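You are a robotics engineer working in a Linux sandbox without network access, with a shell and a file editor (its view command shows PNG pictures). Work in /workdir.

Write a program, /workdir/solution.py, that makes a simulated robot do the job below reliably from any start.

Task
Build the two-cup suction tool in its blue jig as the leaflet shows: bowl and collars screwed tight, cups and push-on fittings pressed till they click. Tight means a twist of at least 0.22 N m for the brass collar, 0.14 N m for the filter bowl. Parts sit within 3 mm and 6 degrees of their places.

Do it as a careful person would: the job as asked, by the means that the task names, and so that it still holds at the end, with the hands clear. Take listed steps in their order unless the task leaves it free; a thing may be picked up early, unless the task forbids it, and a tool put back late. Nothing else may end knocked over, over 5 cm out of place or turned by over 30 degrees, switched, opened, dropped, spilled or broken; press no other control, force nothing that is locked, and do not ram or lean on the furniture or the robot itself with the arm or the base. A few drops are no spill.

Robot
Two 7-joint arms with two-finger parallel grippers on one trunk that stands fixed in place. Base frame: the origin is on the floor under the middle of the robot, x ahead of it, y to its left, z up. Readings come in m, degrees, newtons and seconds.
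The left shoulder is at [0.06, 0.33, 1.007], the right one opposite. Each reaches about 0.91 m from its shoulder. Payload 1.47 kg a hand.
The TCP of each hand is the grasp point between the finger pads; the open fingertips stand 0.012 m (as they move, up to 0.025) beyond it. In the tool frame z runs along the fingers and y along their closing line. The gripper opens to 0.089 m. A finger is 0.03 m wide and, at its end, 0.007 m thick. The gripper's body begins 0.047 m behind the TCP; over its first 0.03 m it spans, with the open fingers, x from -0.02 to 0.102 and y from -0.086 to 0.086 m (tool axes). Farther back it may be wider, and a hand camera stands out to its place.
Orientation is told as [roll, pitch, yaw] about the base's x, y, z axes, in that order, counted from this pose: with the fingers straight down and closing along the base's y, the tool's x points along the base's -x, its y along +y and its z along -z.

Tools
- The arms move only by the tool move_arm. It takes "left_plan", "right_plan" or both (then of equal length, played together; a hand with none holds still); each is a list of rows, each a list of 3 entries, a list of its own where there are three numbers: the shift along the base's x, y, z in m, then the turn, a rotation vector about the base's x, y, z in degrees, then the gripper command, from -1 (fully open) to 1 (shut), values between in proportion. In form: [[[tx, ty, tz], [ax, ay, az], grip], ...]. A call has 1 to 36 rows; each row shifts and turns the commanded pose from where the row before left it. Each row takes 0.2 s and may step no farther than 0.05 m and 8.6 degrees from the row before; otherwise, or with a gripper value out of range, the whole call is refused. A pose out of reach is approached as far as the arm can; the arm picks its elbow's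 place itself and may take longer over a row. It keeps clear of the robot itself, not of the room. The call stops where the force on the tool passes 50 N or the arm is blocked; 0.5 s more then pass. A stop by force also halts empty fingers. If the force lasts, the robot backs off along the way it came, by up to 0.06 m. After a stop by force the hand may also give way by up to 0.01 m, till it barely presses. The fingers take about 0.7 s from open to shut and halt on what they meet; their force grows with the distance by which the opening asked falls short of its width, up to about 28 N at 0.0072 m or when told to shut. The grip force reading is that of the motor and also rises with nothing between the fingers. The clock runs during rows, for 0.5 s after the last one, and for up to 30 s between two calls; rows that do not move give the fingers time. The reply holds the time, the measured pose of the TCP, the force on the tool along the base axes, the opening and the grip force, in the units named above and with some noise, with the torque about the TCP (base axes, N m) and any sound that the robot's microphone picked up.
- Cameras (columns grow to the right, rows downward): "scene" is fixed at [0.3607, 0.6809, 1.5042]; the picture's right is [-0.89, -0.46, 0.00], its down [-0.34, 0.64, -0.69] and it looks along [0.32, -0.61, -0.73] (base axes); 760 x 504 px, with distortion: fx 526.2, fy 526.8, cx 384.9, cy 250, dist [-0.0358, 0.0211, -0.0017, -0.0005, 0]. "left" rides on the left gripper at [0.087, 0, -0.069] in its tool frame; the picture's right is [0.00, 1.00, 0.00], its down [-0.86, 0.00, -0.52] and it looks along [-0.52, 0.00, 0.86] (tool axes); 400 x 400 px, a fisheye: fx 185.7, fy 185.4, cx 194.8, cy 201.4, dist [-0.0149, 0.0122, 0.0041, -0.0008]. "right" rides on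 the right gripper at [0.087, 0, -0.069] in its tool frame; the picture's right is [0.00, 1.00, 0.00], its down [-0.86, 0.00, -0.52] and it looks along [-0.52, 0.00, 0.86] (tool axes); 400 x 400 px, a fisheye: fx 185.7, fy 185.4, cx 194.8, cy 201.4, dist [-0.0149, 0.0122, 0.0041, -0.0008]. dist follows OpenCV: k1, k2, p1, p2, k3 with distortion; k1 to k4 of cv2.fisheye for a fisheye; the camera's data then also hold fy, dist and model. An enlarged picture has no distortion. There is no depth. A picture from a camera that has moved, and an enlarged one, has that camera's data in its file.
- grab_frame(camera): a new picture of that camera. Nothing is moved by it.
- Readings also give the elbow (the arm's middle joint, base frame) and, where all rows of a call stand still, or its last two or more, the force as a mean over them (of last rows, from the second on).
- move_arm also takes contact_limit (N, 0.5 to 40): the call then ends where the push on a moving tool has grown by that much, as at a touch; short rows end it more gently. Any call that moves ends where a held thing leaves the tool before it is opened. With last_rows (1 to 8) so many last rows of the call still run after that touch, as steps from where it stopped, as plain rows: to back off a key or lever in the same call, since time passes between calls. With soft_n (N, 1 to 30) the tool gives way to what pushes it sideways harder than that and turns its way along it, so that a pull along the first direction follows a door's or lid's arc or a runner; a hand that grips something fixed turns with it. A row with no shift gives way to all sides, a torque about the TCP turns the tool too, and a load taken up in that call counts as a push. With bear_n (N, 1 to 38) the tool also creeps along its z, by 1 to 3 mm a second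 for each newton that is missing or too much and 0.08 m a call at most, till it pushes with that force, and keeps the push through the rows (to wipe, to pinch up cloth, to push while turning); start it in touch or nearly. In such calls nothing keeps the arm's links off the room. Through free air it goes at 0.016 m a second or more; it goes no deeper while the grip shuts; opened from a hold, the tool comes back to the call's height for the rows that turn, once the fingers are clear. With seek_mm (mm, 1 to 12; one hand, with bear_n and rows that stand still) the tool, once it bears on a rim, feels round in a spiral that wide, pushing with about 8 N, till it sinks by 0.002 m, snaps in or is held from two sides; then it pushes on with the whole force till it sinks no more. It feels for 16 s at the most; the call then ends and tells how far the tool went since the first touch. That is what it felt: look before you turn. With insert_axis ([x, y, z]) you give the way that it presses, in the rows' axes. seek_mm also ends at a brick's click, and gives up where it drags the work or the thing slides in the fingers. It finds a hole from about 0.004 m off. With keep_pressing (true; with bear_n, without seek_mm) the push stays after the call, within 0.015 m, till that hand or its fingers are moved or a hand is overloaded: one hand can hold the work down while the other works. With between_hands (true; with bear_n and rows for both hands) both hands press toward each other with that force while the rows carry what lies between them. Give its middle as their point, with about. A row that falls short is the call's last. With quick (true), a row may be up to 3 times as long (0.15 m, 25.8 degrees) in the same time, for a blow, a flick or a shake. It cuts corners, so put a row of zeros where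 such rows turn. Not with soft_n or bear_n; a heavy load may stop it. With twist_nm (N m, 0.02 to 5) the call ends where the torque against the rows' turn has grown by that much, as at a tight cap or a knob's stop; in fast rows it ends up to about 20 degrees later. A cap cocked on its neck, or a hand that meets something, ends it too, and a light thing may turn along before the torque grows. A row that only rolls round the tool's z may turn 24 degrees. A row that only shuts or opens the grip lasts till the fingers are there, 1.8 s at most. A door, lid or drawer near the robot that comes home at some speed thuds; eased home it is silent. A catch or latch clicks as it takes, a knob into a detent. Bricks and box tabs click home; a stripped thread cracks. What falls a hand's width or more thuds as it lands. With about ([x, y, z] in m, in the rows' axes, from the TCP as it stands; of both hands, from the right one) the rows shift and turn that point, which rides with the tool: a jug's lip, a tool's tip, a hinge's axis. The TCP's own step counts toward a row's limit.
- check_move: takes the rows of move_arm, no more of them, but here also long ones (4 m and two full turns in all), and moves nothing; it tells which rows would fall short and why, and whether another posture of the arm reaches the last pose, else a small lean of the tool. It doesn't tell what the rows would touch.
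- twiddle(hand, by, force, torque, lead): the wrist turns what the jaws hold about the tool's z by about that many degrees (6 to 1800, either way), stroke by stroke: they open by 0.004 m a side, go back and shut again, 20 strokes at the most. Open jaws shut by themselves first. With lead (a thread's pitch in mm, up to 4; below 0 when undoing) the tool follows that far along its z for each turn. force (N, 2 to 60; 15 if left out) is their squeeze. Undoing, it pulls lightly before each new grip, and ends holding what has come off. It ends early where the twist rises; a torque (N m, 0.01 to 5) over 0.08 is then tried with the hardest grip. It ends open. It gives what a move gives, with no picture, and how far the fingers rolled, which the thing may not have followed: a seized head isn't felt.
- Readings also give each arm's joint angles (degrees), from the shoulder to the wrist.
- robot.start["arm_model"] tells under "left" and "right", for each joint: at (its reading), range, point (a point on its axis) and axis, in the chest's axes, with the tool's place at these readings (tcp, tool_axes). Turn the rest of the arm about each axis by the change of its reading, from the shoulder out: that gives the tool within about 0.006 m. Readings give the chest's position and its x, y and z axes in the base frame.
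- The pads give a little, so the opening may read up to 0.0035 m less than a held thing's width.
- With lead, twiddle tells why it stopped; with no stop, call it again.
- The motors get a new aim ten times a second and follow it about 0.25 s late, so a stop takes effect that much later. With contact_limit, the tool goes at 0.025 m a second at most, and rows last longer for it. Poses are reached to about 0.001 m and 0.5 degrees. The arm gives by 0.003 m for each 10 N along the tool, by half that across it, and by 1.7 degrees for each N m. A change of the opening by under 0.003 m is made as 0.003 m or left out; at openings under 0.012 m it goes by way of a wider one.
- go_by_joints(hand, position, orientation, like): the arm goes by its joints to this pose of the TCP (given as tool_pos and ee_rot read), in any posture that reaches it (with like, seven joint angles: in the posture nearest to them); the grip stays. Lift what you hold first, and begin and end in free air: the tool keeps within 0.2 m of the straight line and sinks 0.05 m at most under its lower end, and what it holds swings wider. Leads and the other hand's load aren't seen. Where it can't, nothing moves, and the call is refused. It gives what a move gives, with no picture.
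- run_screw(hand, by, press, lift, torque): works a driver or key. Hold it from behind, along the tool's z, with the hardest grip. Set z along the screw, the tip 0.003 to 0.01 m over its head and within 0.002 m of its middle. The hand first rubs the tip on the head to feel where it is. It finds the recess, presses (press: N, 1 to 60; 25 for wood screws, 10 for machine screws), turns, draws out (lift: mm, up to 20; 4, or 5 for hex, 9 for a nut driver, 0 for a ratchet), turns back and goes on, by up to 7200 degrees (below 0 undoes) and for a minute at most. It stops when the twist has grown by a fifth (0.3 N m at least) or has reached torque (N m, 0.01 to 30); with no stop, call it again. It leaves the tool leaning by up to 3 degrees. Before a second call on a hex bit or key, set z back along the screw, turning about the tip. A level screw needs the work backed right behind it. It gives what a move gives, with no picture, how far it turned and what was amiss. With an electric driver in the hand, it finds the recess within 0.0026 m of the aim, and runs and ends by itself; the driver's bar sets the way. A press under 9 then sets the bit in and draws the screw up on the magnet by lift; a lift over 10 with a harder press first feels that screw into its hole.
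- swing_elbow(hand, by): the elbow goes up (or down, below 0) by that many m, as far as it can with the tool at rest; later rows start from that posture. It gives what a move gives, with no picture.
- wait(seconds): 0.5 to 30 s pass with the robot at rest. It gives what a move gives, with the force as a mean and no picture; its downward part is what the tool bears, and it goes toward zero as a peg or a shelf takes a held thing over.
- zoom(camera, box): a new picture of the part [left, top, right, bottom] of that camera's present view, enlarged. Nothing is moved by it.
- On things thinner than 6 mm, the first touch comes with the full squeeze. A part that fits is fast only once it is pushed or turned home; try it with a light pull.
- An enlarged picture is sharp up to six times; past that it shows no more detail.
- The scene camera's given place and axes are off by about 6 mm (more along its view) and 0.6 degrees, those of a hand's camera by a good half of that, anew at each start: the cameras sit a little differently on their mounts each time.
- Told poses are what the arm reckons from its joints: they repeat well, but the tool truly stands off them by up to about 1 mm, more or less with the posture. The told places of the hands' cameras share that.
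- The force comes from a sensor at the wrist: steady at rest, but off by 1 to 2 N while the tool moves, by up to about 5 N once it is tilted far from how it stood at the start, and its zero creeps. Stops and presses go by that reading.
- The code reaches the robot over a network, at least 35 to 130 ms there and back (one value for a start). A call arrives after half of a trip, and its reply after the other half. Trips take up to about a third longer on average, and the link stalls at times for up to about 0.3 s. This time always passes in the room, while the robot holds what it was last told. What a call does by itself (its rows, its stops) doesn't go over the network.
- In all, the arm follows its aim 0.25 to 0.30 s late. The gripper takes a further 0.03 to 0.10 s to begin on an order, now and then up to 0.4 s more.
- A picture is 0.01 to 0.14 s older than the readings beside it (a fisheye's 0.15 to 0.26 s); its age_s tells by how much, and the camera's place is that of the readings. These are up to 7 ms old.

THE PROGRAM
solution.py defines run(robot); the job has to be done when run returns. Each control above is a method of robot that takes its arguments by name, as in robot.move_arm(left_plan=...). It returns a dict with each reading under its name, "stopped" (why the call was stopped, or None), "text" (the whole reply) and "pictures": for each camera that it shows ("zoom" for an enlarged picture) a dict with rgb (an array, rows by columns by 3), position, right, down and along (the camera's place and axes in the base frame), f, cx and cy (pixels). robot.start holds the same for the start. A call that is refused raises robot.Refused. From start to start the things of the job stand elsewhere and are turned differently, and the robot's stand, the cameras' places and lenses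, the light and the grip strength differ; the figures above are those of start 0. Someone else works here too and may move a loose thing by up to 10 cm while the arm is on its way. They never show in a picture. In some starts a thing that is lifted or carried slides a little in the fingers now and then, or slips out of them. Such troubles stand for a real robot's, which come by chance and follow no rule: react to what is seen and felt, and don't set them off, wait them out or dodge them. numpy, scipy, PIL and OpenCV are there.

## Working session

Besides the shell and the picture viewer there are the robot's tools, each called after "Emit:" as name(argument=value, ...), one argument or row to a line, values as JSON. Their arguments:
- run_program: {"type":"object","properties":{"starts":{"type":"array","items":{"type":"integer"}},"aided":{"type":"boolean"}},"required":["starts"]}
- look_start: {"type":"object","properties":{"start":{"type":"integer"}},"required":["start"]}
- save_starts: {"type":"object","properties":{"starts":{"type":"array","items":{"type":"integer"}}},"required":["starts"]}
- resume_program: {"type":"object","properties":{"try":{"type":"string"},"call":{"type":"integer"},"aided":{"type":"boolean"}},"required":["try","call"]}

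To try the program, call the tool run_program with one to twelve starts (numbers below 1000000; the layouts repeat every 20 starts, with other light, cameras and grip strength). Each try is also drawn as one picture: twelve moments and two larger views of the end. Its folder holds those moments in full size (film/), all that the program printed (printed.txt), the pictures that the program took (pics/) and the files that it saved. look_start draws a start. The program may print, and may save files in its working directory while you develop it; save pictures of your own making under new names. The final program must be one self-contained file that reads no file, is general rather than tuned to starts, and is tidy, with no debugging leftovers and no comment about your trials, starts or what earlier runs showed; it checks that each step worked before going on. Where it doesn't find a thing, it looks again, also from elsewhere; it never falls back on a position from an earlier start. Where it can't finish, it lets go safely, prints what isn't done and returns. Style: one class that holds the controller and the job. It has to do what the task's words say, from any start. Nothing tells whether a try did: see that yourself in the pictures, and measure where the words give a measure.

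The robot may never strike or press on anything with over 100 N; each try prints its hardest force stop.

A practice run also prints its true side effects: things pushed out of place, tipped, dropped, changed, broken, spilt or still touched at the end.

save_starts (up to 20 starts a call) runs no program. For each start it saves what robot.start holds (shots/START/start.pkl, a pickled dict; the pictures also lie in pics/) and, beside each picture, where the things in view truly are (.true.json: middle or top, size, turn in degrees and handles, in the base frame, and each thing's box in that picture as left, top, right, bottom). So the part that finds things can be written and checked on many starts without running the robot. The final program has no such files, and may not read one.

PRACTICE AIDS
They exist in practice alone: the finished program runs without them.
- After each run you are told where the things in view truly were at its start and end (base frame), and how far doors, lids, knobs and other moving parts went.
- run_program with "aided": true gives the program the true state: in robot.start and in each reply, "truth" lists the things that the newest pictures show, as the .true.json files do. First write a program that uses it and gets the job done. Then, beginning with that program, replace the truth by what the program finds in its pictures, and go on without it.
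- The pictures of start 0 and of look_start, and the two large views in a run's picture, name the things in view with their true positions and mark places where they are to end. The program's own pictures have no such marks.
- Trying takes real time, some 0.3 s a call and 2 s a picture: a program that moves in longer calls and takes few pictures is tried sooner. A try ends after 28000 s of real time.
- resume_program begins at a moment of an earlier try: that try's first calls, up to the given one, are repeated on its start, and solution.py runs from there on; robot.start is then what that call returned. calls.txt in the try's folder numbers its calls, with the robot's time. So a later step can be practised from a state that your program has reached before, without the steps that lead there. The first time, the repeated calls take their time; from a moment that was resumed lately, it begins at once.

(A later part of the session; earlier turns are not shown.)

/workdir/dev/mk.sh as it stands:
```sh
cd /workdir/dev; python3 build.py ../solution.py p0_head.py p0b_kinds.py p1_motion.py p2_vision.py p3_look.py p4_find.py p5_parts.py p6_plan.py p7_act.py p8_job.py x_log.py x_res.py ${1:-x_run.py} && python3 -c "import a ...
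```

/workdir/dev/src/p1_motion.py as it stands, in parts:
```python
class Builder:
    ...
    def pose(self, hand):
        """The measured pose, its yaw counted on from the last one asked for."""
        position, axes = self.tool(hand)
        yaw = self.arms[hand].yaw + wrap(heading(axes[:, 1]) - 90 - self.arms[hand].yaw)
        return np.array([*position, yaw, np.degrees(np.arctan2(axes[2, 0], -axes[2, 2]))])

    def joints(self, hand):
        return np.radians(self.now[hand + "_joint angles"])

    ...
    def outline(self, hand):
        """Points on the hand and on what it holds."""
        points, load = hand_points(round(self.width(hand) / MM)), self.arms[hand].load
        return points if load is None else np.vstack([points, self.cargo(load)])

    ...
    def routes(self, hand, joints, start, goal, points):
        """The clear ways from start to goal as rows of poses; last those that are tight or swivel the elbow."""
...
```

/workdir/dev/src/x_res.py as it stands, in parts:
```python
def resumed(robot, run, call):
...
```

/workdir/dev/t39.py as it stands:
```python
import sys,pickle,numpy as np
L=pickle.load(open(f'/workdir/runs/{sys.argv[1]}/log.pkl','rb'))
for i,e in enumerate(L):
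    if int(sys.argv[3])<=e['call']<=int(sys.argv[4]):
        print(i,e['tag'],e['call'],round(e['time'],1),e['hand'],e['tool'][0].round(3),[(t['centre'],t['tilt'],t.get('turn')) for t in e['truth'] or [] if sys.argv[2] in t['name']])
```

Emit:
run_program(
  starts=[71,72,74,75,76,77,78,79,82,87,80,84],
  aided=true,
)

```text
start 71: the program ran to its end; ended at 1728 s after 1012 calls; force stops 0; side effects: none; picture: runs/043_start71/film.png
truly, at the start (base frame, m): guide bush middle [0.589, 0.539, 0.748], turned -170.0 degrees; stem spring middle [0.537, 0.358, 0.752], turned -35.0 degrees; stem sleeve middle [0.607, 0.437, 0.753], turned -6.0 degrees; guide bush middle [0.565, -0.137, 0.748], turned 80.0 degrees; stem spring middle [0.467, -0.051, 0.752], turned -164.0 degrees; stem sleeve middle [0.734, -0.236, 0.753], turned -164.0 degrees; filter element middle [0.5, 0.115, 0.755], turned -11.0 degrees; brass collar middle [0.512, 0.498, 0.746], turned -88.0 degrees; bellows cup middle [0.783, 0.418, 0.752], turned 105.0 degrees; brass collar middle [0.489, 0.059, 0.746], turned 105.0 degrees; bellows cup middle [0.733, -0.079, 0.752], turned 131.0 degrees; filter bowl middle [0.549, -0.079, 0.757], turned 25.0 degrees; vacuum sensor middle [0.799, 0.192, 0.752], turned -57.0 degrees; vacuum ejector middle [0.607, -0.188, 0.753], turned 98.0 degrees; bronze silencer middle [0.595, 0.094, 0.749], turned 21.0 degrees; tool bar middle [0.68, 0.14, 0.825], turned -90.0 degrees
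truly, at the end (base frame, m): guide bush middle [0.68, 0.265, 0.814], turned -172.0 degrees; stem spring middle [0.68, 0.266, 0.834], turned -43.0 degrees; stem sleeve middle [0.68, 0.265, 0.859], turned -5.0 degrees; guide bush middle [0.68, 0.016, 0.814], turned 76.0 degrees; stem spring middle [0.68, 0.015, 0.834], turned -164.0 degrees; stem sleeve middle [0.68, 0.015, 0.859], turned -164.0 degrees; filter element middle [0.68, 0.2, 0.83], turned -12.0 degrees; brass collar middle [0.68, 0.265, 0.878], turned -97.0 degrees; bellows cup middle [0.68, 0.265, 0.897], turned 105.0 degrees; brass collar middle [0.68, 0.015, 0.878], turned 93.0 degrees; bellows cup middle [0.68, 0.015, 0.897], turned 104.0 degrees; filter bowl middle [0.68, 0.2, 0.83], turned 32.0 degrees; vacuum sensor middle [0.68, 0.14, 0.824], turned 82.0 degrees; vacuum ejector middle [0.68, 0.08, 0.824], turned -90.0 degrees; bronze silencer middle [0.68, 0.08, 0.846], turned -90.0 degrees
The suction tool is built.

start 72: the program ran to its end; ended at 1569 s after 1013 calls; force stops 0; side effects: none; picture: runs/043_start72/film.png
truly, at the start (base frame, m): guide bush middle [0.599, 0.142, 0.748], turned -147.0 degrees; stem spring middle [0.559, 0.206, 0.752], turned 24.0 degrees; stem sleeve middle [0.548, 0.402, 0.753], turned 34.0 degrees; guide bush middle [0.718, -0.365, 0.748], turned -88.0 degrees; stem spring middle [0.541, -0.117, 0.752], turned -50.0 degrees; stem sleeve middle [0.606, 0.033, 0.753], turned 33.0 degrees; filter element middle [0.537, 0.094, 0.755], turned 168.0 degrees; brass collar middle [0.627, 0.351, 0.746], turned -97.0 degrees; bellows cup middle [0.752, 0.355, 0.752], turned 164.0 degrees; brass collar middle [0.538, -0.223,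 0.746], turned -84.0 degrees; bellows cup middle [0.647, -0.211, 0.752], turned -95.0 degrees; filter bowl middle [0.56, 0.347, 0.757], turned 95.0 degrees; vacuum sensor middle [0.63, 0.234, 0.752], turned 79.0 degrees; vacuum ejector middle [0.633, -0.075, 0.753], turned -6.0 degrees; bronze silencer middle [0.768, -0.181, 0.749], turned 132.0 degrees; tool bar middle [0.73, 0.09, 0.825], turned -90.0 degrees
truly, at the end (base frame, m): guide bush middle [0.73, 0.215, 0.814], turned -153.0 degrees; stem spring middle [0.73, 0.215, 0.834], turned 23.0 degrees; stem sleeve middle [0.73, 0.215, 0.859], turned 32.0 degrees; guide bush middle [0.729, -0.036, 0.814], turned -87.0 degrees; stem spring middle [0.729, -0.036, 0.834], turned -49.0 degrees; stem sleeve middle [0.73, -0.036, 0.859], turned 42.0 degrees; filter element middle [0.729, 0.149, 0.83], turned 144.0 degrees; brass collar middle [0.73, 0.215, 0.878], turned -107.0 degrees; bellows cup middle [0.73, 0.215, 0.897], turned 165.0 degrees; brass collar middle [0.73, -0.035, 0.878], turned -94.0 degrees; bellows cup middle [0.73, -0.035, 0.897], turned -92.0 degrees; filter bowl middle [0.73, 0.15, 0.83], turned -84.0 degrees; vacuum sensor middle [0.73, 0.09, 0.824], turned -90.0 degrees; vacuum ejector middle [0.73, 0.03, 0.824], turned -90.0 degrees; bronze silencer middle [0.73, 0.03, 0.846], turned -61.0 degrees
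The suction tool is built.

start 74: the program ran to its end; ended at 1420 s after 857 calls; force stops 0; side effects: none; picture: runs/043_start74/film.png
truly, at the start (base frame, m): guide bush middle [0.719, 0.01, 0.748], turned 2.0 degrees; stem spring middle [0.505, 0.309, 0.752], turned -87.0 degrees; stem sleeve middle [0.42, 0.267, 0.753], turned 137.0 degrees; guide bush middle [0.75, -0.151, 0.748], turned -4.0 degrees; stem spring middle [0.722, -0.102, 0.752], turned 175.0 degrees; stem sleeve middle [0.555, 0.035, 0.753], turned 67.0 degrees; filter element middle [0.48, 0.092, 0.755], turned 169.0 degrees; brass collar middle [0.524, 0.212, 0.746], turned -81.0 degrees; bellows cup middle [0.624, 0.494, 0.752], turned 110.0 degrees; brass collar middle [0.551, -0.12, 0.746], turned -87.0 degrees; bellows cup middle [0.762, -0.243, 0.752], turned -173.0 degrees; filter bowl middle [0.455, 0.013, 0.757], turned -162.0 degrees; vacuum sensor middle [0.736, 0.226, 0.752], turned 65.0 degrees; vacuum ejector middle [0.563, 0.306, 0.753], turned 60.0 degrees; bronze silencer middle [0.52, -0.03, 0.749], turned -90.0 degrees; tool bar middle [0.63, 0.09, 0.825], turned -90.0 degrees
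truly, at the end (base frame, m): guide bush middle [0.63, 0.215, 0.814], turned -5.0 degrees; stem spring middle [0.629, 0.216, 0.834], turned -86.0 degrees; stem sleeve middle [0.629, 0.215, 0.859], turned 137.0 degrees; guide bush middle [0.63, -0.035, 0.814], turned 0.0 degrees; stem spring middle [0.63, -0.035, 0.834], turned 172.0 degrees; stem sleeve middle [0.63, -0.035, 0.859], turned 67.0 degrees; filter element middle [0.629, 0.15, 0.83], turned 168.0 degrees; brass collar middle [0.629, 0.215, 0.878], turned -91.0 degrees; bellows cup middle [0.629, 0.215, 0.897], turned 110.0 degrees; brass collar middle [0.63, -0.035, 0.878], turned -99.0 degrees; bellows cup middle [0.63, -0.035, 0.897], turned -171.0 degrees; filter bowl middle [0.63, 0.15, 0.83], turned -106.0 degrees; vacuum sensor middle [0.63, 0.09, 0.824], turned 110.0 degrees; vacuum ejector middle [0.63, 0.03, 0.824], turned -90.0 degrees; bronze silencer middle [0.63, 0.03, 0.846], turned 114.0 degrees
The suction tool is built.

start 75: the program ran to its end; ended at 1551 s after 969 calls; force stops 0; side effects: none; picture: runs/043_start75/film.png
truly, at the start (base frame, m): guide bush middle [0.6, 0.402, 0.748], turned 19.0 degrees; stem spring middle [0.569, 0.082, 0.752], turned 106.0 degrees; stem sleeve middle [0.821, 0.114, 0.753], turned -69.0 degrees; guide bush middle [0.51, -0.195, 0.748], turned -84.0 degrees; stem spring middle [0.559, -0.244, 0.752], turned 61.0 degrees; stem sleeve middle [0.595, -0.008, 0.753], turned -37.0 degrees; filter element middle [0.53, 0.128, 0.755], turned -21.0 degrees; brass collar middle [0.699, 0.504, 0.746], turned 80.0 degrees; bellows cup middle [0.777, 0.294, 0.752], turned 124.0 degrees; brass collar middle [0.568, -0.181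, 0.746], turned 64.0 degrees; bellows cup middle [0.741, -0.153, 0.752], turned -133.0 degrees; filter bowl middle [0.568, 0.484, 0.757], turned 125.0 degrees; vacuum sensor middle [0.589, 0.226, 0.752], turned 166.0 degrees; vacuum ejector middle [0.589, -0.103, 0.753], turned 69.0 degrees; bronze silencer middle [0.646, 0.09, 0.749], turned -101.0 degrees; tool bar middle [0.73, 0.09, 0.825], turned -90.0 degrees
truly, at the end (base frame, m): guide bush middle [0.73, 0.215, 0.814], turned 19.0 degrees; stem spring middle [0.73, 0.214, 0.834], turned 109.0 degrees; stem sleeve middle [0.73, -0.035, 0.859], turned -69.0 degrees; guide bush middle [0.73, -0.035, 0.814], turned -69.0 degrees; stem spring middle [0.73, -0.035, 0.834], turned 60.0 degrees; stem sleeve middle [0.73, 0.215, 0.859], turned -37.0 degrees; filter element middle [0.73, 0.15, 0.83], turned -49.0 degrees; brass collar middle [0.73, 0.215, 0.878], turned 71.0 degrees; bellows cup middle [0.73, 0.215, 0.897], turned 125.0 degrees; brass collar middle [0.73, -0.035, 0.878], turned 56.0 degrees; bellows cup middle [0.73, -0.035, 0.897], turned -130.0 degrees; filter bowl middle [0.73, 0.15, 0.83], turned -51.0 degrees; vacuum sensor middle [0.73, 0.09, 0.824], turned -74.0 degrees; vacuum ejector middle [0.73, 0.03, 0.824], turned -90.0 degrees; bronze silencer middle [0.73, 0.03, 0.846], turned -60.0 degrees
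The suction tool is built.

start 76: the program ran to its end; ended at 1473 s after 836 calls; force stops 0; side effects: none; picture: runs/043_start76/film.png
truly, at the start (base frame, m): guide bush middle [0.541, 0.078, 0.748], turned -157.0 degrees; stem spring middle [0.438, 0.378, 0.752], turned 176.0 degrees; stem sleeve middle [0.578, 0.494, 0.753], turned 51.0 degrees; guide bush middle [0.443, -0.248, 0.748], turned 62.0 degrees; stem spring middle [0.586, -0.196, 0.752], turned 28.0 degrees; stem sleeve middle [0.547, -0.147, 0.753], turned -93.0 degrees; filter element middle [0.458, -0.125, 0.755], turned 156.0 degrees; brass collar middle [0.488, 0.447, 0.746], turned 117.0 degrees; bellows cup middle [0.731, 0.396, 0.752], turned 159.0 degrees; brass collar middle [0.743, -0.099, 0.746], turned -68.0 degrees; bellows cup middle [0.746, -0.01, 0.752], turned 0.0 degrees; filter bowl middle [0.627, 0.35, 0.757], turned 90.0 degrees; vacuum sensor middle [0.744, 0.105, 0.752], turned 100.0 degrees; vacuum ejector middle [0.464, 0.041, 0.753], turned -174.0 degrees; bronze silencer middle [0.771, -0.201, 0.749], turned -18.0 degrees; tool bar middle [0.63, 0.09, 0.825], turned -90.0 degrees
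truly, at the end (base frame, m): guide bush middle [0.63, 0.215, 0.814], turned -160.0 degrees; stem spring middle [0.63, 0.215, 0.834], turned 177.0 degrees; stem sleeve middle [0.63, 0.216, 0.859], turned 52.0 degrees; guide bush middle [0.63, -0.034, 0.814], turned 59.0 degrees; stem spring middle [0.629, -0.035, 0.834], turned 28.0 degrees; stem sleeve middle [0.629, -0.034, 0.859], turned -93.0 degrees; filter element middle [0.63, 0.15, 0.83], turned 155.0 degrees; brass collar middle [0.63, 0.215, 0.878], turned 108.0 degrees; bellows cup middle [0.63, 0.215, 0.897], turned 158.0 degrees; brass collar middle [0.63, -0.035, 0.878], turned -80.0 degrees; bellows cup middle [0.63, -0.035, 0.897], turned 1.0 degrees; filter bowl middle [0.63, 0.15, 0.83], turned -113.0 degrees; vacuum sensor middle [0.63, 0.09, 0.824], turned -120.0 degrees; vacuum ejector middle [0.63, 0.03, 0.824], turned 90.0 degrees; bronze silencer middle [0.63, 0.03, 0.846], turned -118.0 degrees
The suction tool is built.

start 77: the program ran to its end; ended at 1481 s after 883 calls; force stops 0; side effects: none; picture: runs/043_start77/film.png
truly, at the start (base frame, m): guide bush middle [0.599, 0.224, 0.748], turned 53.0 degrees; stem spring middle [0.592, -0.02, 0.752], turned -82.0 degrees; stem sleeve middle [0.525, 0.11, 0.753], turned 159.0 degrees; guide bush middle [0.662, -0.269, 0.748], turned -97.0 degrees; stem spring middle [0.488, -0.212, 0.752], turned 97.0 degrees; stem sleeve middle [0.536, -0.111, 0.753], turned 159.0 degrees; filter element middle [0.573, 0.167, 0.755], turned 69.0 degrees; brass collar middle [0.787, 0.28, 0.746], turned 168.0 degrees; bellows cup middle [0.79, 0.45, 0.752], turned 43.0 degrees; brass collar middle [0.509, -0.334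, 0.746], turned 26.0 degrees; bellows cup middle [0.701, -0.179, 0.752], turned 172.0 degrees; filter bowl middle [0.511, 0.217, 0.757], turned -85.0 degrees; vacuum sensor middle [0.544, -0.265, 0.752], turned 56.0 degrees; vacuum ejector middle [0.552, -0.167, 0.753], turned -16.0 degrees; bronze silencer middle [0.774, -0.32, 0.749], turned 56.0 degrees; tool bar middle [0.68, 0.04, 0.825], turned -90.0 degrees
truly, at the end (base frame, m): guide bush middle [0.68, 0.166, 0.814], turned 56.0 degrees; stem spring middle [0.68, 0.165, 0.834], turned -102.0 degrees; stem sleeve middle [0.68, 0.166, 0.859], turned 163.0 degrees; guide bush middle [0.68, -0.084, 0.814], turned -101.0 degrees; stem spring middle [0.679, -0.084, 0.834], turned 86.0 degrees; stem sleeve middle [0.679, -0.084, 0.859], turned 158.0 degrees; filter element middle [0.68, 0.101, 0.83], turned 69.0 degrees; brass collar middle [0.68, 0.166, 0.878], turned 158.0 degrees; bellows cup middle [0.68, 0.166, 0.897], turned 42.0 degrees; brass collar middle [0.68, -0.084, 0.878], turned 18.0 degrees; bellows cup middle [0.68, -0.084, 0.897], turned 170.0 degrees; filter bowl middle [0.68, 0.101, 0.83], turned 142.0 degrees; vacuum sensor middle [0.68, 0.041, 0.824], turned -135.0 degrees; vacuum ejector middle [0.68, -0.019, 0.824], turned -90.0 degrees; bronze silencer middle [0.68, -0.019, 0.846], turned -132.0 degrees
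The suction tool is built.

start 78: the program ran to its end; ended at 1450 s after 873 calls; force stops 0; side effects: none; picture: runs/043_start78/film.png
truly, at the start (base frame, m): guide bush middle [0.59, 0.465, 0.748], turned -17.0 degrees; stem spring middle [0.6, 0.102, 0.752], turned -71.0 degrees; stem sleeve middle [0.502, 0.476, 0.753], turned -62.0 degrees; guide bush middle [0.506, 0.08, 0.748], turned -164.0 degrees; stem spring middle [0.577, -0.034, 0.752], turned 86.0 degrees; stem sleeve middle [0.768, 0.083, 0.753], turned 161.0 degrees; filter element middle [0.514, -0.065, 0.755], turned 97.0 degrees; brass collar middle [0.69, 0.328, 0.746], turned 78.0 degrees; bellows cup middle [0.56, 0.279, 0.752], turned -117.0 degrees; brass collar middle [0.778, -0.021, 0.746], turned -14.0 degrees; bellows cup middle [0.591, -0.221, 0.752], turned -109.0 degrees; filter bowl middle [0.53, 0.359, 0.757], turned 106.0 degrees; vacuum sensor middle [0.627, 0.389, 0.752], turned 178.0 degrees; vacuum ejector middle [0.602, -0.088, 0.753], turned 103.0 degrees; bronze silencer middle [0.542, 0.141, 0.749], turned 12.0 degrees; tool bar middle [0.68, 0.09, 0.825], turned -90.0 degrees
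truly, at the end (base frame, m): guide bush middle [0.68, 0.216, 0.814], turned -20.0 degrees; stem spring middle [0.68, 0.216, 0.834], turned -79.0 degrees; stem sleeve middle [0.68, 0.216, 0.859], turned -64.0 degrees; guide bush middle [0.68, -0.034, 0.814], turned 180.0 degrees; stem spring middle [0.68, -0.035, 0.834], turned 162.0 degrees; stem sleeve middle [0.68, -0.034, 0.859], turned 161.0 degrees; filter element middle [0.68, 0.151, 0.83], turned 97.0 degrees; brass collar middle [0.68, 0.216, 0.878], turned 67.0 degrees; bellows cup middle [0.68, 0.216, 0.897], turned -117.0 degrees; brass collar middle [0.68, -0.034, 0.878], turned -23.0 degrees; bellows cup middle [0.68, -0.034, 0.897], turned -109.0 degrees; filter bowl middle [0.68, 0.151, 0.83], turned -113.0 degrees; vacuum sensor middle [0.68, 0.091, 0.824], turned -118.0 degrees; vacuum ejector middle [0.68, 0.031, 0.824], turned 90.0 degrees; bronze silencer middle [0.68, 0.031, 0.846], turned -40.0 degrees
The suction tool is built.

start 79: the program ran to its end; ended at 1454 s after 889 calls; force stops 0; side effects: none; picture: runs/043_start79/film.png
truly, at the start (base frame, m): guide bush middle [0.574, 0.291, 0.748], turned -37.0 degrees; stem spring middle [0.714, 0.331, 0.752], turned -171.0 degrees; stem sleeve middle [0.508, 0.191, 0.753], turned -117.0 degrees; guide bush middle [0.523, 0.133, 0.748], turned -128.0 degrees; stem spring middle [0.696, -0.145, 0.752], turned -15.0 degrees; stem sleeve middle [0.646, -0.153, 0.753], turned 125.0 degrees; filter element middle [0.511, 0.385, 0.755], turned -177.0 degrees; brass collar middle [0.717, 0.464, 0.746], turned 80.0 degrees; bellows cup middle [0.568, 0.519, 0.752], turned 90.0 degrees; brass collar middle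 [0.491, -0.111, 0.746], turned -165.0 degrees; bellows cup middle [0.606, -0.295, 0.752], turned 157.0 degrees; filter bowl middle [0.747, 0.119, 0.757], turned -75.0 degrees; vacuum sensor middle [0.563, 0.052, 0.752], turned -124.0 degrees; vacuum ejector middle [0.617, -0.056, 0.753], turned 12.0 degrees; bronze silencer middle [0.771, -0.21, 0.749], turned 6.0 degrees
truly, at the end (base frame, m): guide bush middle [0.68, 0.265, 0.814], turned -40.0 degrees; stem spring middle [0.68, 0.265, 0.834], turned -166.0 degrees; stem sleeve middle [0.68, 0.264, 0.859], turned -118.0 degrees; guide bush middle [0.679, 0.015, 0.814], turned -137.0 degrees; stem spring middle [0.68, 0.014, 0.834], turned -17.0 degrees; stem sleeve middle [0.68, 0.015, 0.859], turned 125.0 degrees; filter element middle [0.68, 0.199, 0.83], turned -178.0 degrees; brass collar middle [0.68, 0.265, 0.878], turned 68.0 degrees; bellows cup middle [0.68, 0.265, 0.897], turned 90.0 degrees; brass collar middle [0.68, 0.015, 0.878], turned -179.0 degrees; bellows cup middle [0.68, 0.015, 0.897], turned 158.0 degrees; filter bowl middle [0.68, 0.2, 0.83], turned 38.0 degrees; vacuum sensor middle [0.68, 0.14, 0.824], turned 100.0 degrees; vacuum ejector middle [0.68, 0.08, 0.824], turned -90.0 degrees; bronze silencer middle [0.68, 0.08, 0.846], turned -149.0 degrees
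The suction tool is built.

start 82: the program ran to its end; ended at 211 s after 279 calls; force stops 0; side effects: none; picture: runs/043_start82/film.png
truly, at the start (base frame, m): guide bush middle [0.638, 0.445, 0.748], turned -87.0 degrees; stem spring middle [0.55, 0.32, 0.752], turned 62.0 degrees; stem sleeve middle [0.723, 0.432, 0.753], turned -174.0 degrees; guide bush middle [0.57, -0.148, 0.748], turned 36.0 degrees; stem spring middle [0.571, 0.16, 0.752], turned -35.0 degrees; stem sleeve middle [0.809, -0.052, 0.753], turned -137.0 degrees; filter element middle [0.616, 0.265, 0.755], turned -177.0 degrees; brass collar middle [0.676, 0.253, 0.746], turned -146.0 degrees; bellows cup middle [0.641, 0.37, 0.752], turned -135.0 degrees; brass collar middle [0.619, 0.104, 0.746], turned -71.0 degrees; bellows cup middle [0.654, -0.094, 0.752], turned 50.0 degrees; filter bowl middle [0.859, 0.288, 0.757], turned -49.0 degrees; vacuum sensor middle [0.689, 0.15, 0.752], turned -126.0 degrees; vacuum ejector middle [0.751, -0.121, 0.753], turned -83.0 degrees; bronze silencer middle [0.677, 0.081, 0.749], turned 101.0 degrees
truly, at the end (base frame, m): guide bush middle [0.638, 0.445, 0.748], turned -87.0 degrees; stem spring middle [0.55, 0.32, 0.752], turned 62.0 degrees; stem sleeve middle [0.723, 0.432, 0.753], turned -174.0 degrees; guide bush middle [0.57, -0.148, 0.748], turned 36.0 degrees; stem spring middle [0.571, 0.16, 0.752], turned -35.0 degrees; stem sleeve middle [0.809, -0.052, 0.753], turned -137.0 degrees; filter element middle [0.616, 0.265, 0.755], turned -177.0 degrees; brass collar middle [0.676, 0.253, 0.746], turned -146.0 degrees; bellows cup middle [0.641, 0.37, 0.752], turned -135.0 degrees; brass collar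 middle [0.619, 0.104, 0.746], turned -71.0 degrees; bellows cup middle [0.654, -0.094, 0.752], turned 50.0 degrees; filter bowl middle [0.956, 0.459, 0.757], turned -128.0 degrees; vacuum sensor middle [0.689, 0.15, 0.752], turned -126.0 degrees; vacuum ejector middle [0.751, -0.121, 0.753], turned -83.0 degrees; bronze silencer middle [0.677, 0.081, 0.749], turned 101.0 degrees; tool bar middle [0.78, 0.14, 0.825], turned -90.0 degrees
Giving up: the left arm has no clear way.
While withdrawing: the left arm has no clear way.
Not done: filter, bowl, sensor, ejector, silencer, bush, bush, spring, spring, sleeve, sleeve, collar, collar, cup, cup.

start 87: the program ran to its end; ended at 1455 s after 905 calls; force stops 0; side effects: none; picture: runs/043_start87/film.png
truly, at the start (base frame, m): guide bush middle [0.504, -0.08, 0.748], turned 132.0 degrees; stem spring middle [0.471, 0.136, 0.752], turned 125.0 degrees; stem sleeve middle [0.564, 0.382, 0.753], turned 99.0 degrees; guide bush middle [0.477, 0.046, 0.748], turned -50.0 degrees; stem spring middle [0.804, -0.041, 0.752], turned -174.0 degrees; stem sleeve middle [0.616, -0.128, 0.753], turned 56.0 degrees; filter element middle [0.601, 0.248, 0.755], turned -137.0 degrees; brass collar middle [0.787, 0.228, 0.746], turned -177.0 degrees; bellows cup middle [0.763, 0.315, 0.752], turned 113.0 degrees; brass collar middle [0.535, -0.267, 0.746], turned 134.0 degrees; bellows cup middle [0.72, -0.309, 0.752], turned 130.0 degrees; filter bowl middle [0.661, 0.383, 0.757], turned -18.0 degrees; vacuum sensor middle [0.482, 0.319, 0.752], turned 79.0 degrees; vacuum ejector middle [0.555, 0.119, 0.753], turned -137.0 degrees; bronze silencer middle [0.685, 0.279, 0.749], turned -109.0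 degrees
truly, at the end (base frame, m): guide bush middle [0.68, -0.035, 0.814], turned 139.0 degrees; stem spring middle [0.68, 0.214, 0.834], turned 124.0 degrees; stem sleeve middle [0.68, 0.215, 0.859], turned 100.0 degrees; guide bush middle [0.68, 0.215, 0.814], turned -47.0 degrees; stem spring middle [0.679, -0.035, 0.834], turned 156.0 degrees; stem sleeve middle [0.679, -0.035, 0.859], turned 55.0 degrees; filter element middle [0.68, 0.15, 0.83], turned -107.0 degrees; brass collar middle [0.68, 0.215, 0.878], turned 174.0 degrees; bellows cup middle [0.68, 0.215, 0.897], turned 111.0 degrees; brass collar middle [0.68, -0.035, 0.878], turned 125.0 degrees; bellows cup middle [0.68, -0.035, 0.897], turned -171.0 degrees; filter bowl middle [0.68, 0.15, 0.83], turned 122.0 degrees; vacuum sensor middle [0.68, 0.09, 0.824], turned -120.0 degrees; vacuum ejector middle [0.68, 0.03, 0.824], turned 90.0 degrees; bronze silencer middle [0.68, 0.03, 0.846], turned 150.0 degrees
The suction tool is built.

start 80: the program ran to its end; ended at 1380 s after 842 calls; force stops 0; side effects: none; picture: runs/043_start80/film.png
truly, at the start (base frame, m): guide bush middle [0.741, 0.364, 0.748], turned -86.0 degrees; stem spring middle [0.615, 0.33, 0.752], turned -62.0 degrees; stem sleeve middle [0.571, 0.147, 0.753], turned 82.0 degrees; guide bush middle [0.58, -0.223, 0.748], turned 138.0 degrees; stem spring middle [0.527, 0.132, 0.752], turned -135.0 degrees; stem sleeve middle [0.79, 0.084, 0.753], turned -176.0 degrees; filter element middle [0.705, 0.412, 0.755], turned 67.0 degrees; brass collar middle [0.748, 0.302, 0.746], turned -94.0 degrees; bellows cup middle [0.577, 0.233, 0.752], turned 13.0 degrees; brass collar middle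 [0.777, -0.122, 0.746], turned -43.0 degrees; bellows cup middle [0.68, -0.283, 0.752], turned -157.0 degrees; filter bowl middle [0.584, -0.12, 0.757], turned -148.0 degrees; vacuum sensor middle [0.552, 0.386, 0.752], turned -148.0 degrees; vacuum ejector middle [0.521, 0.006, 0.753], turned 47.0 degrees; bronze silencer middle [0.766, -0.062, 0.749], turned -165.0 degrees
truly, at the end (base frame, m): guide bush middle [0.68, 0.214, 0.814], turned -85.0 degrees; stem spring middle [0.68, 0.215, 0.834], turned -65.0 degrees; stem sleeve middle [0.68, 0.215, 0.859], turned 83.0 degrees; guide bush middle [0.68, -0.035, 0.814], turned 139.0 degrees; stem spring middle [0.68, -0.035, 0.834], turned -135.0 degrees; stem sleeve middle [0.68, -0.035, 0.859], turned -175.0 degrees; filter element middle [0.68, 0.15, 0.83], turned 36.0 degrees; brass collar middle [0.68, 0.215, 0.878], turned -104.0 degrees; bellows cup middle [0.68, 0.215, 0.897], turned 13.0 degrees; brass collar middle [0.68, -0.035, 0.878], turned -52.0 degrees; bellows cup middle [0.68, -0.035, 0.897], turned -144.0 degrees; filter bowl middle [0.68, 0.15, 0.83], turned -96.0 degrees; vacuum sensor middle [0.68, 0.09, 0.824], turned 151.0 degrees; vacuum ejector middle [0.68, 0.03, 0.824], turned -90.0 degrees; bronze silencer middle [0.68, 0.03, 0.846], turned -100.0 degrees
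The suction tool is built.

start 84: the program ran to its end; ended at 1463 s after 872 calls; force stops 0; side effects: none; picture: runs/043_start84/film.png
truly, at the start (base frame, m): guide bush middle [0.543, 0.186, 0.748], turned -25.0 degrees; stem spring middle [0.529, -0.027, 0.752], turned -34.0 degrees; stem sleeve middle [0.778, 0.137, 0.753], turned -3.0 degrees; guide bush middle [0.584, -0.032, 0.748], turned -171.0 degrees; stem spring middle [0.586, -0.315, 0.752], turned 97.0 degrees; stem sleeve middle [0.515, -0.24, 0.753], turned -41.0 degrees; filter element middle [0.564, 0.133, 0.755], turned -13.0 degrees; brass collar middle [0.594, 0.352, 0.746], turned 127.0 degrees; bellows cup middle [0.662, 0.473, 0.752], turned -31.0 degrees; brass collar middle [0.657, -0.341, 0.746], turned -42.0 degrees; bellows cup middle [0.489, -0.36, 0.752], turned 64.0 degrees; filter bowl middle [0.52, 0.355, 0.757], turned 118.0 degrees; vacuum sensor middle [0.783, -0.053, 0.752], turned 80.0 degrees; vacuum ejector middle [0.698, -0.189, 0.753], turned -117.0 degrees; bronze silencer middle [0.565, -0.173, 0.749], turned 166.0 degrees; tool bar middle [0.68, 0.04, 0.825], turned -90.0 degrees
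truly, at the end (base frame, m): guide bush middle [0.68, 0.166, 0.814], turned -30.0 degrees; stem spring middle [0.68, 0.166, 0.834], turned -31.0 degrees; stem sleeve middle [0.681, 0.166, 0.859], turned -3.0 degrees; guide bush middle [0.68, -0.085, 0.814], turned -114.0 degrees; stem spring middle [0.68, -0.084, 0.834], turned 98.0 degrees; stem sleeve middle [0.68, -0.084, 0.859], turned -41.0 degrees; filter element middle [0.681, 0.101, 0.83], turned -13.0 degrees; brass collar middle [0.68, 0.166, 0.878], turned 118.0 degrees; bellows cup middle [0.68, 0.166, 0.897], turned -31.0 degrees; brass collar middle [0.68, -0.084, 0.878], turned -53.0 degrees; bellows cup middle [0.68, -0.084, 0.897], turned 68.0 degrees; filter bowl middle [0.68, 0.101, 0.83], turned -104.0 degrees; vacuum sensor middle [0.68, 0.041, 0.824], turned -78.0 degrees; vacuum ejector middle [0.68, -0.019, 0.824], turned 90.0 degrees; bronze silencer middle [0.68, -0.019, 0.846], turned -107.0 degrees
The suction tool is built.
```

```bash
cd /workdir/runs/043_start82; grep -vE "bear|turn" notes.txt | cut -c1-170 | head -50; cd /workdir/dev; OMP_NUM_THREADS=1 python3 t39.py 043_start82 bowl 66 300; sed -n 70,125p ../runs/043_start82/calls.txt | awk '{printf "%s:%s ", $1,$4}'
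```

```text
23 36 register left 0.852 [ 1.137 -4.788 -0.     0.     0.    -0.217  2.015  1.256 -4.464 -0.036  0.012  0.328] 0.547
23 36 register left 0.856 [ 0.006 -0.011 -0.     0.     0.     0.006  1.992  1.258 -4.457 -0.035  0.017  0.323] 0.541
27 45 MISFIND 9 collar brass collar [-1.925  3.18   0.   ] 0.986 0.66
27 45 MISFIND 9 sleeve stem sleeve [-1.369  4.099 -0.   ] 0.976 0.551
57 88 register right 0.871 [ 2.995 -2.601 -0.     0.     0.     0.229  0.814 -1.571  4.261 -0.012 -0.177  0.057] 0.284
57 88 register right 0.873 [ 0.013  0.001  0.    -0.     0.     0.011  0.826 -1.584  4.251 -0.014 -0.178  0.047] 0.278
70 112 advance filter 15
70 112 move left bowl [  0.862   0.288   0.781 145.701  25.   ] [ 0.674  0.     0.781 80.    25.   ] 27.714
81 139 TROUBLE the left arm has no clear way
82 139 STOP stopped in row 4 (left hand): the held thing left the tool; the commanded pose is now the measured one
82 141 TROUBLE the left hand was stopped as it rose: stopped in row 4 (left hand): the held thing left the tool; the commanded pose is now the measured one
83 142 advance filter 14
83 142 HUNT bowl [0.861 0.288 0.853]
95 142 HUNTED None [([0.859, 0.288, 0.757], 91)]
95 142 TROUBLE the left arm has no clear way
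95 142 advance filter 14
95 142 HUNT bowl None
131 142 HUNTED None [([0.859, 0.288, 0.757], 91)]
131 142 TROUBLE the left arm has no clear way
131 142 advance filter 14
131 142 HUNT bowl None
167 142 HUNTED None [([0.859, 0.288, 0.757], 91)]
167 142 TROUBLE the left arm has no clear way
167 142 advance filter 14
167 142 HUNT bowl None
203 142 HUNTED None [([0.859, 0.288, 0.757], 91)]
203 142 TROUBLE the left arm has no clear way
203 142 advance filter 14
203 142 HUNT bowl None
239 142 HUNTED None [([0.859, 0.288, 0.757], 91)]
239 142 TROUBLE the left arm has no clear way
239 142 advance filter 14
239 142 HUNT bowl None
275 142 HUNTED None [([0.859, 0.288, 0.757], 91)]
275 142 TROUBLE the left arm has no clear way
23 look_at 67 107.1 right [ 0.568 -0.288  1.016] [([0.859, 0.288, 0.757], 91, None)]
24 look_at 70 111.5 right [5.680e-01 1.000e-03 1.017e+00] [([0.859, 0.288, 0.757], 91, None)]
25 look_again 77 131.5 left [0.862 0.288 0.851] [([0.859, 0.288, 0.757], 91, None)]
70:zoom 71:move_arm 72:check_move 73:move_arm 74:go_by_joints 75:check_move 76:move_arm 77:zoom 78:move_arm 79:move_arm 80:move_arm 81:move_arm 82:move_arm 83:move_arm 84:check_move 85:check_move 86:check_move 87:check_move 88:check_move 89:check_move 90:check_move 91:check_move 92:check_move 93:check_move 94:check_move 95:check_move 96:check_move 97:check_move 98:check_move 99:check_move 100:check_move 101:check_move 102:check_move 103:check_move 104:check_move 105:check_move 106:check_move 107:check_move 108:check_move 109:check_move 110:check_move 111:check_move 112:check_move 113:check_move 114:check_move 115:check_move 116:check_move 117:check_move 118:check_move 119:check_move 120:check_move 121:check_move 122:check_move 123:check_move 124:check_move 125:check_move 
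```

```bash
cd /workdir/runs; for r in 043_*; do echo "== $r"; grep -E "TROUBLE|SLID|MISFIND|HUNT " $r/notes.txt | cut -c1-130 | head -8; done
```

```text
== 043_start71
26 44 MISFIND 9 cup bellows cup [ 1.198 10.604 15.   ] 0.415 0.066
67 106 MISFIND 23 ejector vacuum ejector [ 3.275 -7.595  0.   ] 0.778 0.39
104 167 MISFIND 29 bowl filter bowl [ 2.015 -6.155  0.5  ] 0.349 0.209
112 181 TROUBLE the fingers did not close on the bowl
113 182 HUNT bowl [ 0.551 -0.085  0.757]
130 216 TROUBLE the bowl has left the fingers
130 216 HUNT bowl [ 0.577 -0.055  0.791]
152 258 MISFIND 38 bowl guide bush [ 13.203 -45.323   9.5  ] 0.333 0.08
== 043_start72
974 1529 TROUBLE the cup did not click
== 043_start74
36 56 MISFIND 12 bowl filter bowl [-0.11  4.48  0.5 ] 0.798 0.374
36 56 MISFIND 12 sleeve stem sleeve [ 0.006  4.142 -0.   ] 0.981 0.582
62 93 MISFIND 21 silencer bronze silencer [ 5.316 -1.335  0.   ] 0.894 0.437
214 378 TROUBLE the right arm has no clear way
214 378 TROUBLE the right arm has no clear way
218 392 SLID 39 [-9.2 -0.5 14.2] 18
== 043_start75
36 58 MISFIND 12 silencer bronze silencer [-3.424 -1.808  0.   ] 0.714 0.331
947 1526 TROUBLE the cup did not click
== 043_start76
251 448 TROUBLE the left arm was stopped on its way: stopped in row 8 (left hand): the held thing left the tool; the commanded pos
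251 448 HUNT ejector [ 0.514 -0.032  0.789]
257 460 MISFIND 44 ejector vacuum ejector [ 4.012 -3.281 -4.   ] 0.776 0.554
351 618 SLID 56 [-0.4 -0.2 15.7] 1
561 938 TROUBLE the right arm was stopped on its way: stopped in row 4 (right hand): the held thing left the tool; the commanded p
561 938 HUNT collar [ 0.714 -0.09   0.845]
== 043_start77
472 730 TROUBLE the left arm was stopped on its way: stopped in row 11 (left hand): the held thing left the tool; the commanded po
472 730 HUNT spring [0.603 0.154 0.839]
551 880 MISFIND 79 sleeve stem sleeve [-5.695 -3.86  -1.   ] 0.312 0.185
== 043_start78
26 42 MISFIND 9 spring stem spring [-2.988  2.173 -2.2  ] 0.498 0.142
350 577 SLID 55 [-0.3 -1.2  2. ] 4
501 803 SLID 74 [ 0.8 -0.   3.5] 1
== 043_start79
32 50 MISFIND 11 sleeve stem sleeve [ 2.981  2.515 -1.   ] 0.703 0.178
64 96 MISFIND 22 silencer bronze silencer [ 1.457 -3.664  0.   ] 0.857 0.508
217 376 HUNT bush [0.523 0.133 0.748]
278 460 SLID 47 [ 2.3  1.  -0.2] 0
== 043_start80
59 90 MISFIND 21 sleeve filter bowl [17.451  3.309 -5.   ] 0.827 0.46
68 103 MISFIND 24 bush guide bush [3.489 2.267 0.   ] 0.972 0.545
== 043_start82
27 45 MISFIND 9 collar brass collar [-1.925  3.18   0.   ] 0.986 0.66
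27 45 MISFIND 9 sleeve stem sleeve [-1.369  4.099 -0.   ] 0.976 0.551
81 139 TROUBLE the left arm has no clear way
82 141 TROUBLE the left hand was stopped as it rose: stopped in row 4 (left hand): the held thing left the tool; the commanded pos
83 142 HUNT bowl [0.861 0.288 0.853]
95 142 TROUBLE the left arm has no clear way
95 142 HUNT bowl None
131 142 TROUBLE the left arm has no clear way
== 043_start84
33 52 MISFIND 11 bush guide bush [-2.415  5.401  5.   ] 0.929 0.446
61 92 MISFIND 21 sleeve vacuum ejector [-1.498 47.823 -1.   ] 0.482 0.18
70 105 MISFIND 24 bush vacuum ejector [ 7.135 26.985  0.   ] 0.558 0.189
197 346 SLID 37 [-1.4 -1.4 -1.8] -1
282 471 SLID 46 [ 2.  -0.5 -1.6] -1
415 656 TROUBLE the fingers did not close on the bush
416 658 HUNT bush [ 0.584 -0.031  0.748]
== 043_start87
26 41 MISFIND 9 bowl filter bowl [ 0.81  -4.523  0.5  ] 0.754 0.344
95 142 MISFIND 29 bowl filter bowl [-10.086   3.388   0.5  ] 0.441 0.329
103 158 SLID 30 [11.6  0.5 -0.4] 0
847 1391 MISFIND 102 sleeve bellows cup [ 12.044 -37.91    0.   ] 0.337 0.208
```

```bash
cd /workdir/dev; cat mkres.py; cat src/x_e2.py; cat > src/x_e1.py <<'E'

def run(robot):
    b = resumed(robot, '043_start82', 83)
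    h = 'left'
    print(b.pose(h), np.degrees(b.joints(h)), b.now['left_elbow'], b.now['text'][:600])
    goal = b.arms[h].rest
    for k, poses in enumerate(b.routes(h, b.joints(h), b.pose(h), goal, b.outline(h))):
        stride = -(-len(poses) // 36)
        rows = b.rows(h, poses[::-stride][::-1])
        print(poses[:3], robot.check_move(left_plan=[[s.tolist(), t.tolist(), 0] for s, t in rows])['text'][:600])
        if k == 1: break
    for d in ((0,0,0), (-0.005,0,0), (-0.02, 0, 0), (0,0,-0.01)):
        print(d, robot.check_move(left_plan=[[list(d), [0,0,0], 0]])['text'][:400])
E
sh mk.sh x_e1.py
```

```text
import sys,re
T={}
for a in sys.argv[1:]:
    run,call=a.split(':'); line=[l for l in open(f'/workdir/runs/{run}/calls.txt') if l.startswith(call+' ')][0]
    T[float(line.split()[1])]=(run,int(call))
open('src/x_e2.py','w').write(f'''
def run(robot):
    T={T!r}
    b=resumed(robot,*T[min(T,key=lambda t:abs(t-robot.start['time']))])
    for arm in b.arms.values(): arm.way=getattr(arm,'way',UP)
    b.steps=b.steps[:{'' if False else 'next(i for i,s in enumerate(b.steps) if not all(x.done for x in s))+1'}]
    finish(b)
''')
print(T)

def run(robot):
    T={546.6: ('030_start20', 319), 759.8: ('030_start21', 407), 640.9: ('030_start27', 364), 331.9: ('030_start29', 191), 988.2: ('030_start35', 620), 1002.4: ('028_start15', 660), 843.9: ('028_start18', 530)}
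    b=resumed(robot,*T[min(T,key=lambda t:abs(t-robot.start['time']))])
    for arm in b.arms.values(): arm.way=getattr(arm,'way',UP)
    b.steps=b.steps[:next(i for i,s in enumerate(b.steps) if not all(x.done for x in s))+1]
    finish(b)
2186 ../solution.py
```

Emit:
resume_program(
  try="runs/043_start82",
  call=83,
  aided=true,
)

```text
start 82: the program ran to its end; ended at 143 s after 6 calls; force stops 0; side effects: none; picture: runs/044_start82/film.png
truly, at the start (base frame, m): guide bush middle [0.638, 0.445, 0.748], turned -87.0 degrees; stem spring middle [0.55, 0.32, 0.752], turned 62.0 degrees; stem sleeve middle [0.723, 0.432, 0.753], turned -174.0 degrees; guide bush middle [0.57, -0.148, 0.748], turned 36.0 degrees; stem spring middle [0.571, 0.16, 0.752], turned -35.0 degrees; stem sleeve middle [0.809, -0.052, 0.753], turned -137.0 degrees; filter element middle [0.616, 0.265, 0.755], turned -177.0 degrees; brass collar middle [0.676, 0.253, 0.746], turned -146.0 degrees; bellows cup middle [0.641, 0.37, 0.752], turned -135.0 degrees; brass collar middle [0.619, 0.104, 0.746], turned -71.0 degrees; bellows cup middle [0.654, -0.094, 0.752], turned 50.0 degrees; filter bowl middle [0.859, 0.288, 0.757], turned -49.0 degrees; vacuum sensor middle [0.689, 0.15, 0.752], turned -126.0 degrees; vacuum ejector middle [0.751, -0.121, 0.753], turned -83.0 degrees; bronze silencer middle [0.677, 0.081, 0.749], turned 101.0 degrees
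truly, at the end (base frame, m): guide bush middle [0.638, 0.445, 0.748], turned -87.0 degrees; stem spring middle [0.55, 0.32, 0.752], turned 62.0 degrees; stem sleeve middle [0.723, 0.432, 0.753], turned -174.0 degrees; guide bush middle [0.57, -0.148, 0.748], turned 36.0 degrees; stem spring middle [0.571, 0.16, 0.752], turned -35.0 degrees; stem sleeve middle [0.809, -0.052, 0.753], turned -137.0 degrees; filter element middle [0.616, 0.265, 0.755], turned -177.0 degrees; brass collar middle [0.676, 0.253, 0.746], turned -146.0 degrees; bellows cup middle [0.641, 0.37, 0.752], turned -135.0 degrees; brass collar middle [0.619, 0.104, 0.746], turned -71.0 degrees; bellows cup middle [0.654, -0.094, 0.752], turned 50.0 degrees; filter bowl middle [0.956, 0.459, 0.757], turned -128.0 degrees; vacuum sensor middle [0.689, 0.15, 0.752], turned -126.0 degrees; vacuum ejector middle [0.751, -0.121, 0.753], turned -83.0 degrees; bronze silencer middle [0.677, 0.081, 0.749], turned 101.0 degrees; tool bar middle [0.78, 0.14, 0.825], turned -90.0 degrees
[  0.859   0.287   0.902 145.3    25.   ] [ -1.1  72.5   2.4  21.2  13.1  66.2 -38.7] [0.355, 0.3341, 1.0451] time: 142.3
left_tool_pos: [0.859, 0.2873, 0.902]
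left_ee_rot: [0.0, 25.0, 145.3]
left_force: [0.3, 0.1, 0.5]
left_moment: [0.02, 0.08, 0.0]
left_width: 0.0248
left_finger_force: 0.0
left_joint angles: [-1.1, 72.5, 2.4, 21.2, 13.1, 66.2, -38.7]
left_elbow: [0.355, 0.3341, 1.0451]
right_tool_pos: [0.3599, -0.39, 1.0799]
right_ee_rot: [-0.1, 0.2, 179.9]
right_force: [0.1, 0.0, 0.2]
right_moment: [0.0, 0.02, 0.0]
right_width: 0.0888
right_finger_force: 0.1
right_joint angles: [-7.1, -33.8, -3.0, 128.8, -1.6, 84.8, -9.4]
right_elbow: [-0.0588, -0.3181, 1.2801]
left joints allow a turn about the to
[[  0.859   0.287   0.91  145.3    25.   ]
 [  0.859   0.287   0.91  145.3    25.   ]
 [  0.823   0.295   0.922 147.779  23.214]] left hand would fall short: row 1 (row 1: the arm is stretched; short by 0.009 m and 0.0 degrees; another posture of the arm reaches the last pose)
[[  0.859   0.287   0.91  145.3    25.   ]
 [  0.859   0.287   0.91  145.3    25.   ]
 [  0.828   0.294   0.931 147.469  21.875]] left hand would fall short: row 1 (row 1: the arm is stretched; short by 0.009 m and 0.0 degrees; another posture of the arm reaches the last pose)
(0, 0, 0) every row is in reach
(-0.005, 0, 0) every row is in reach
(-0.02, 0, 0) every row is in reach
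(0, 0, -0.01) every row is in reach
```

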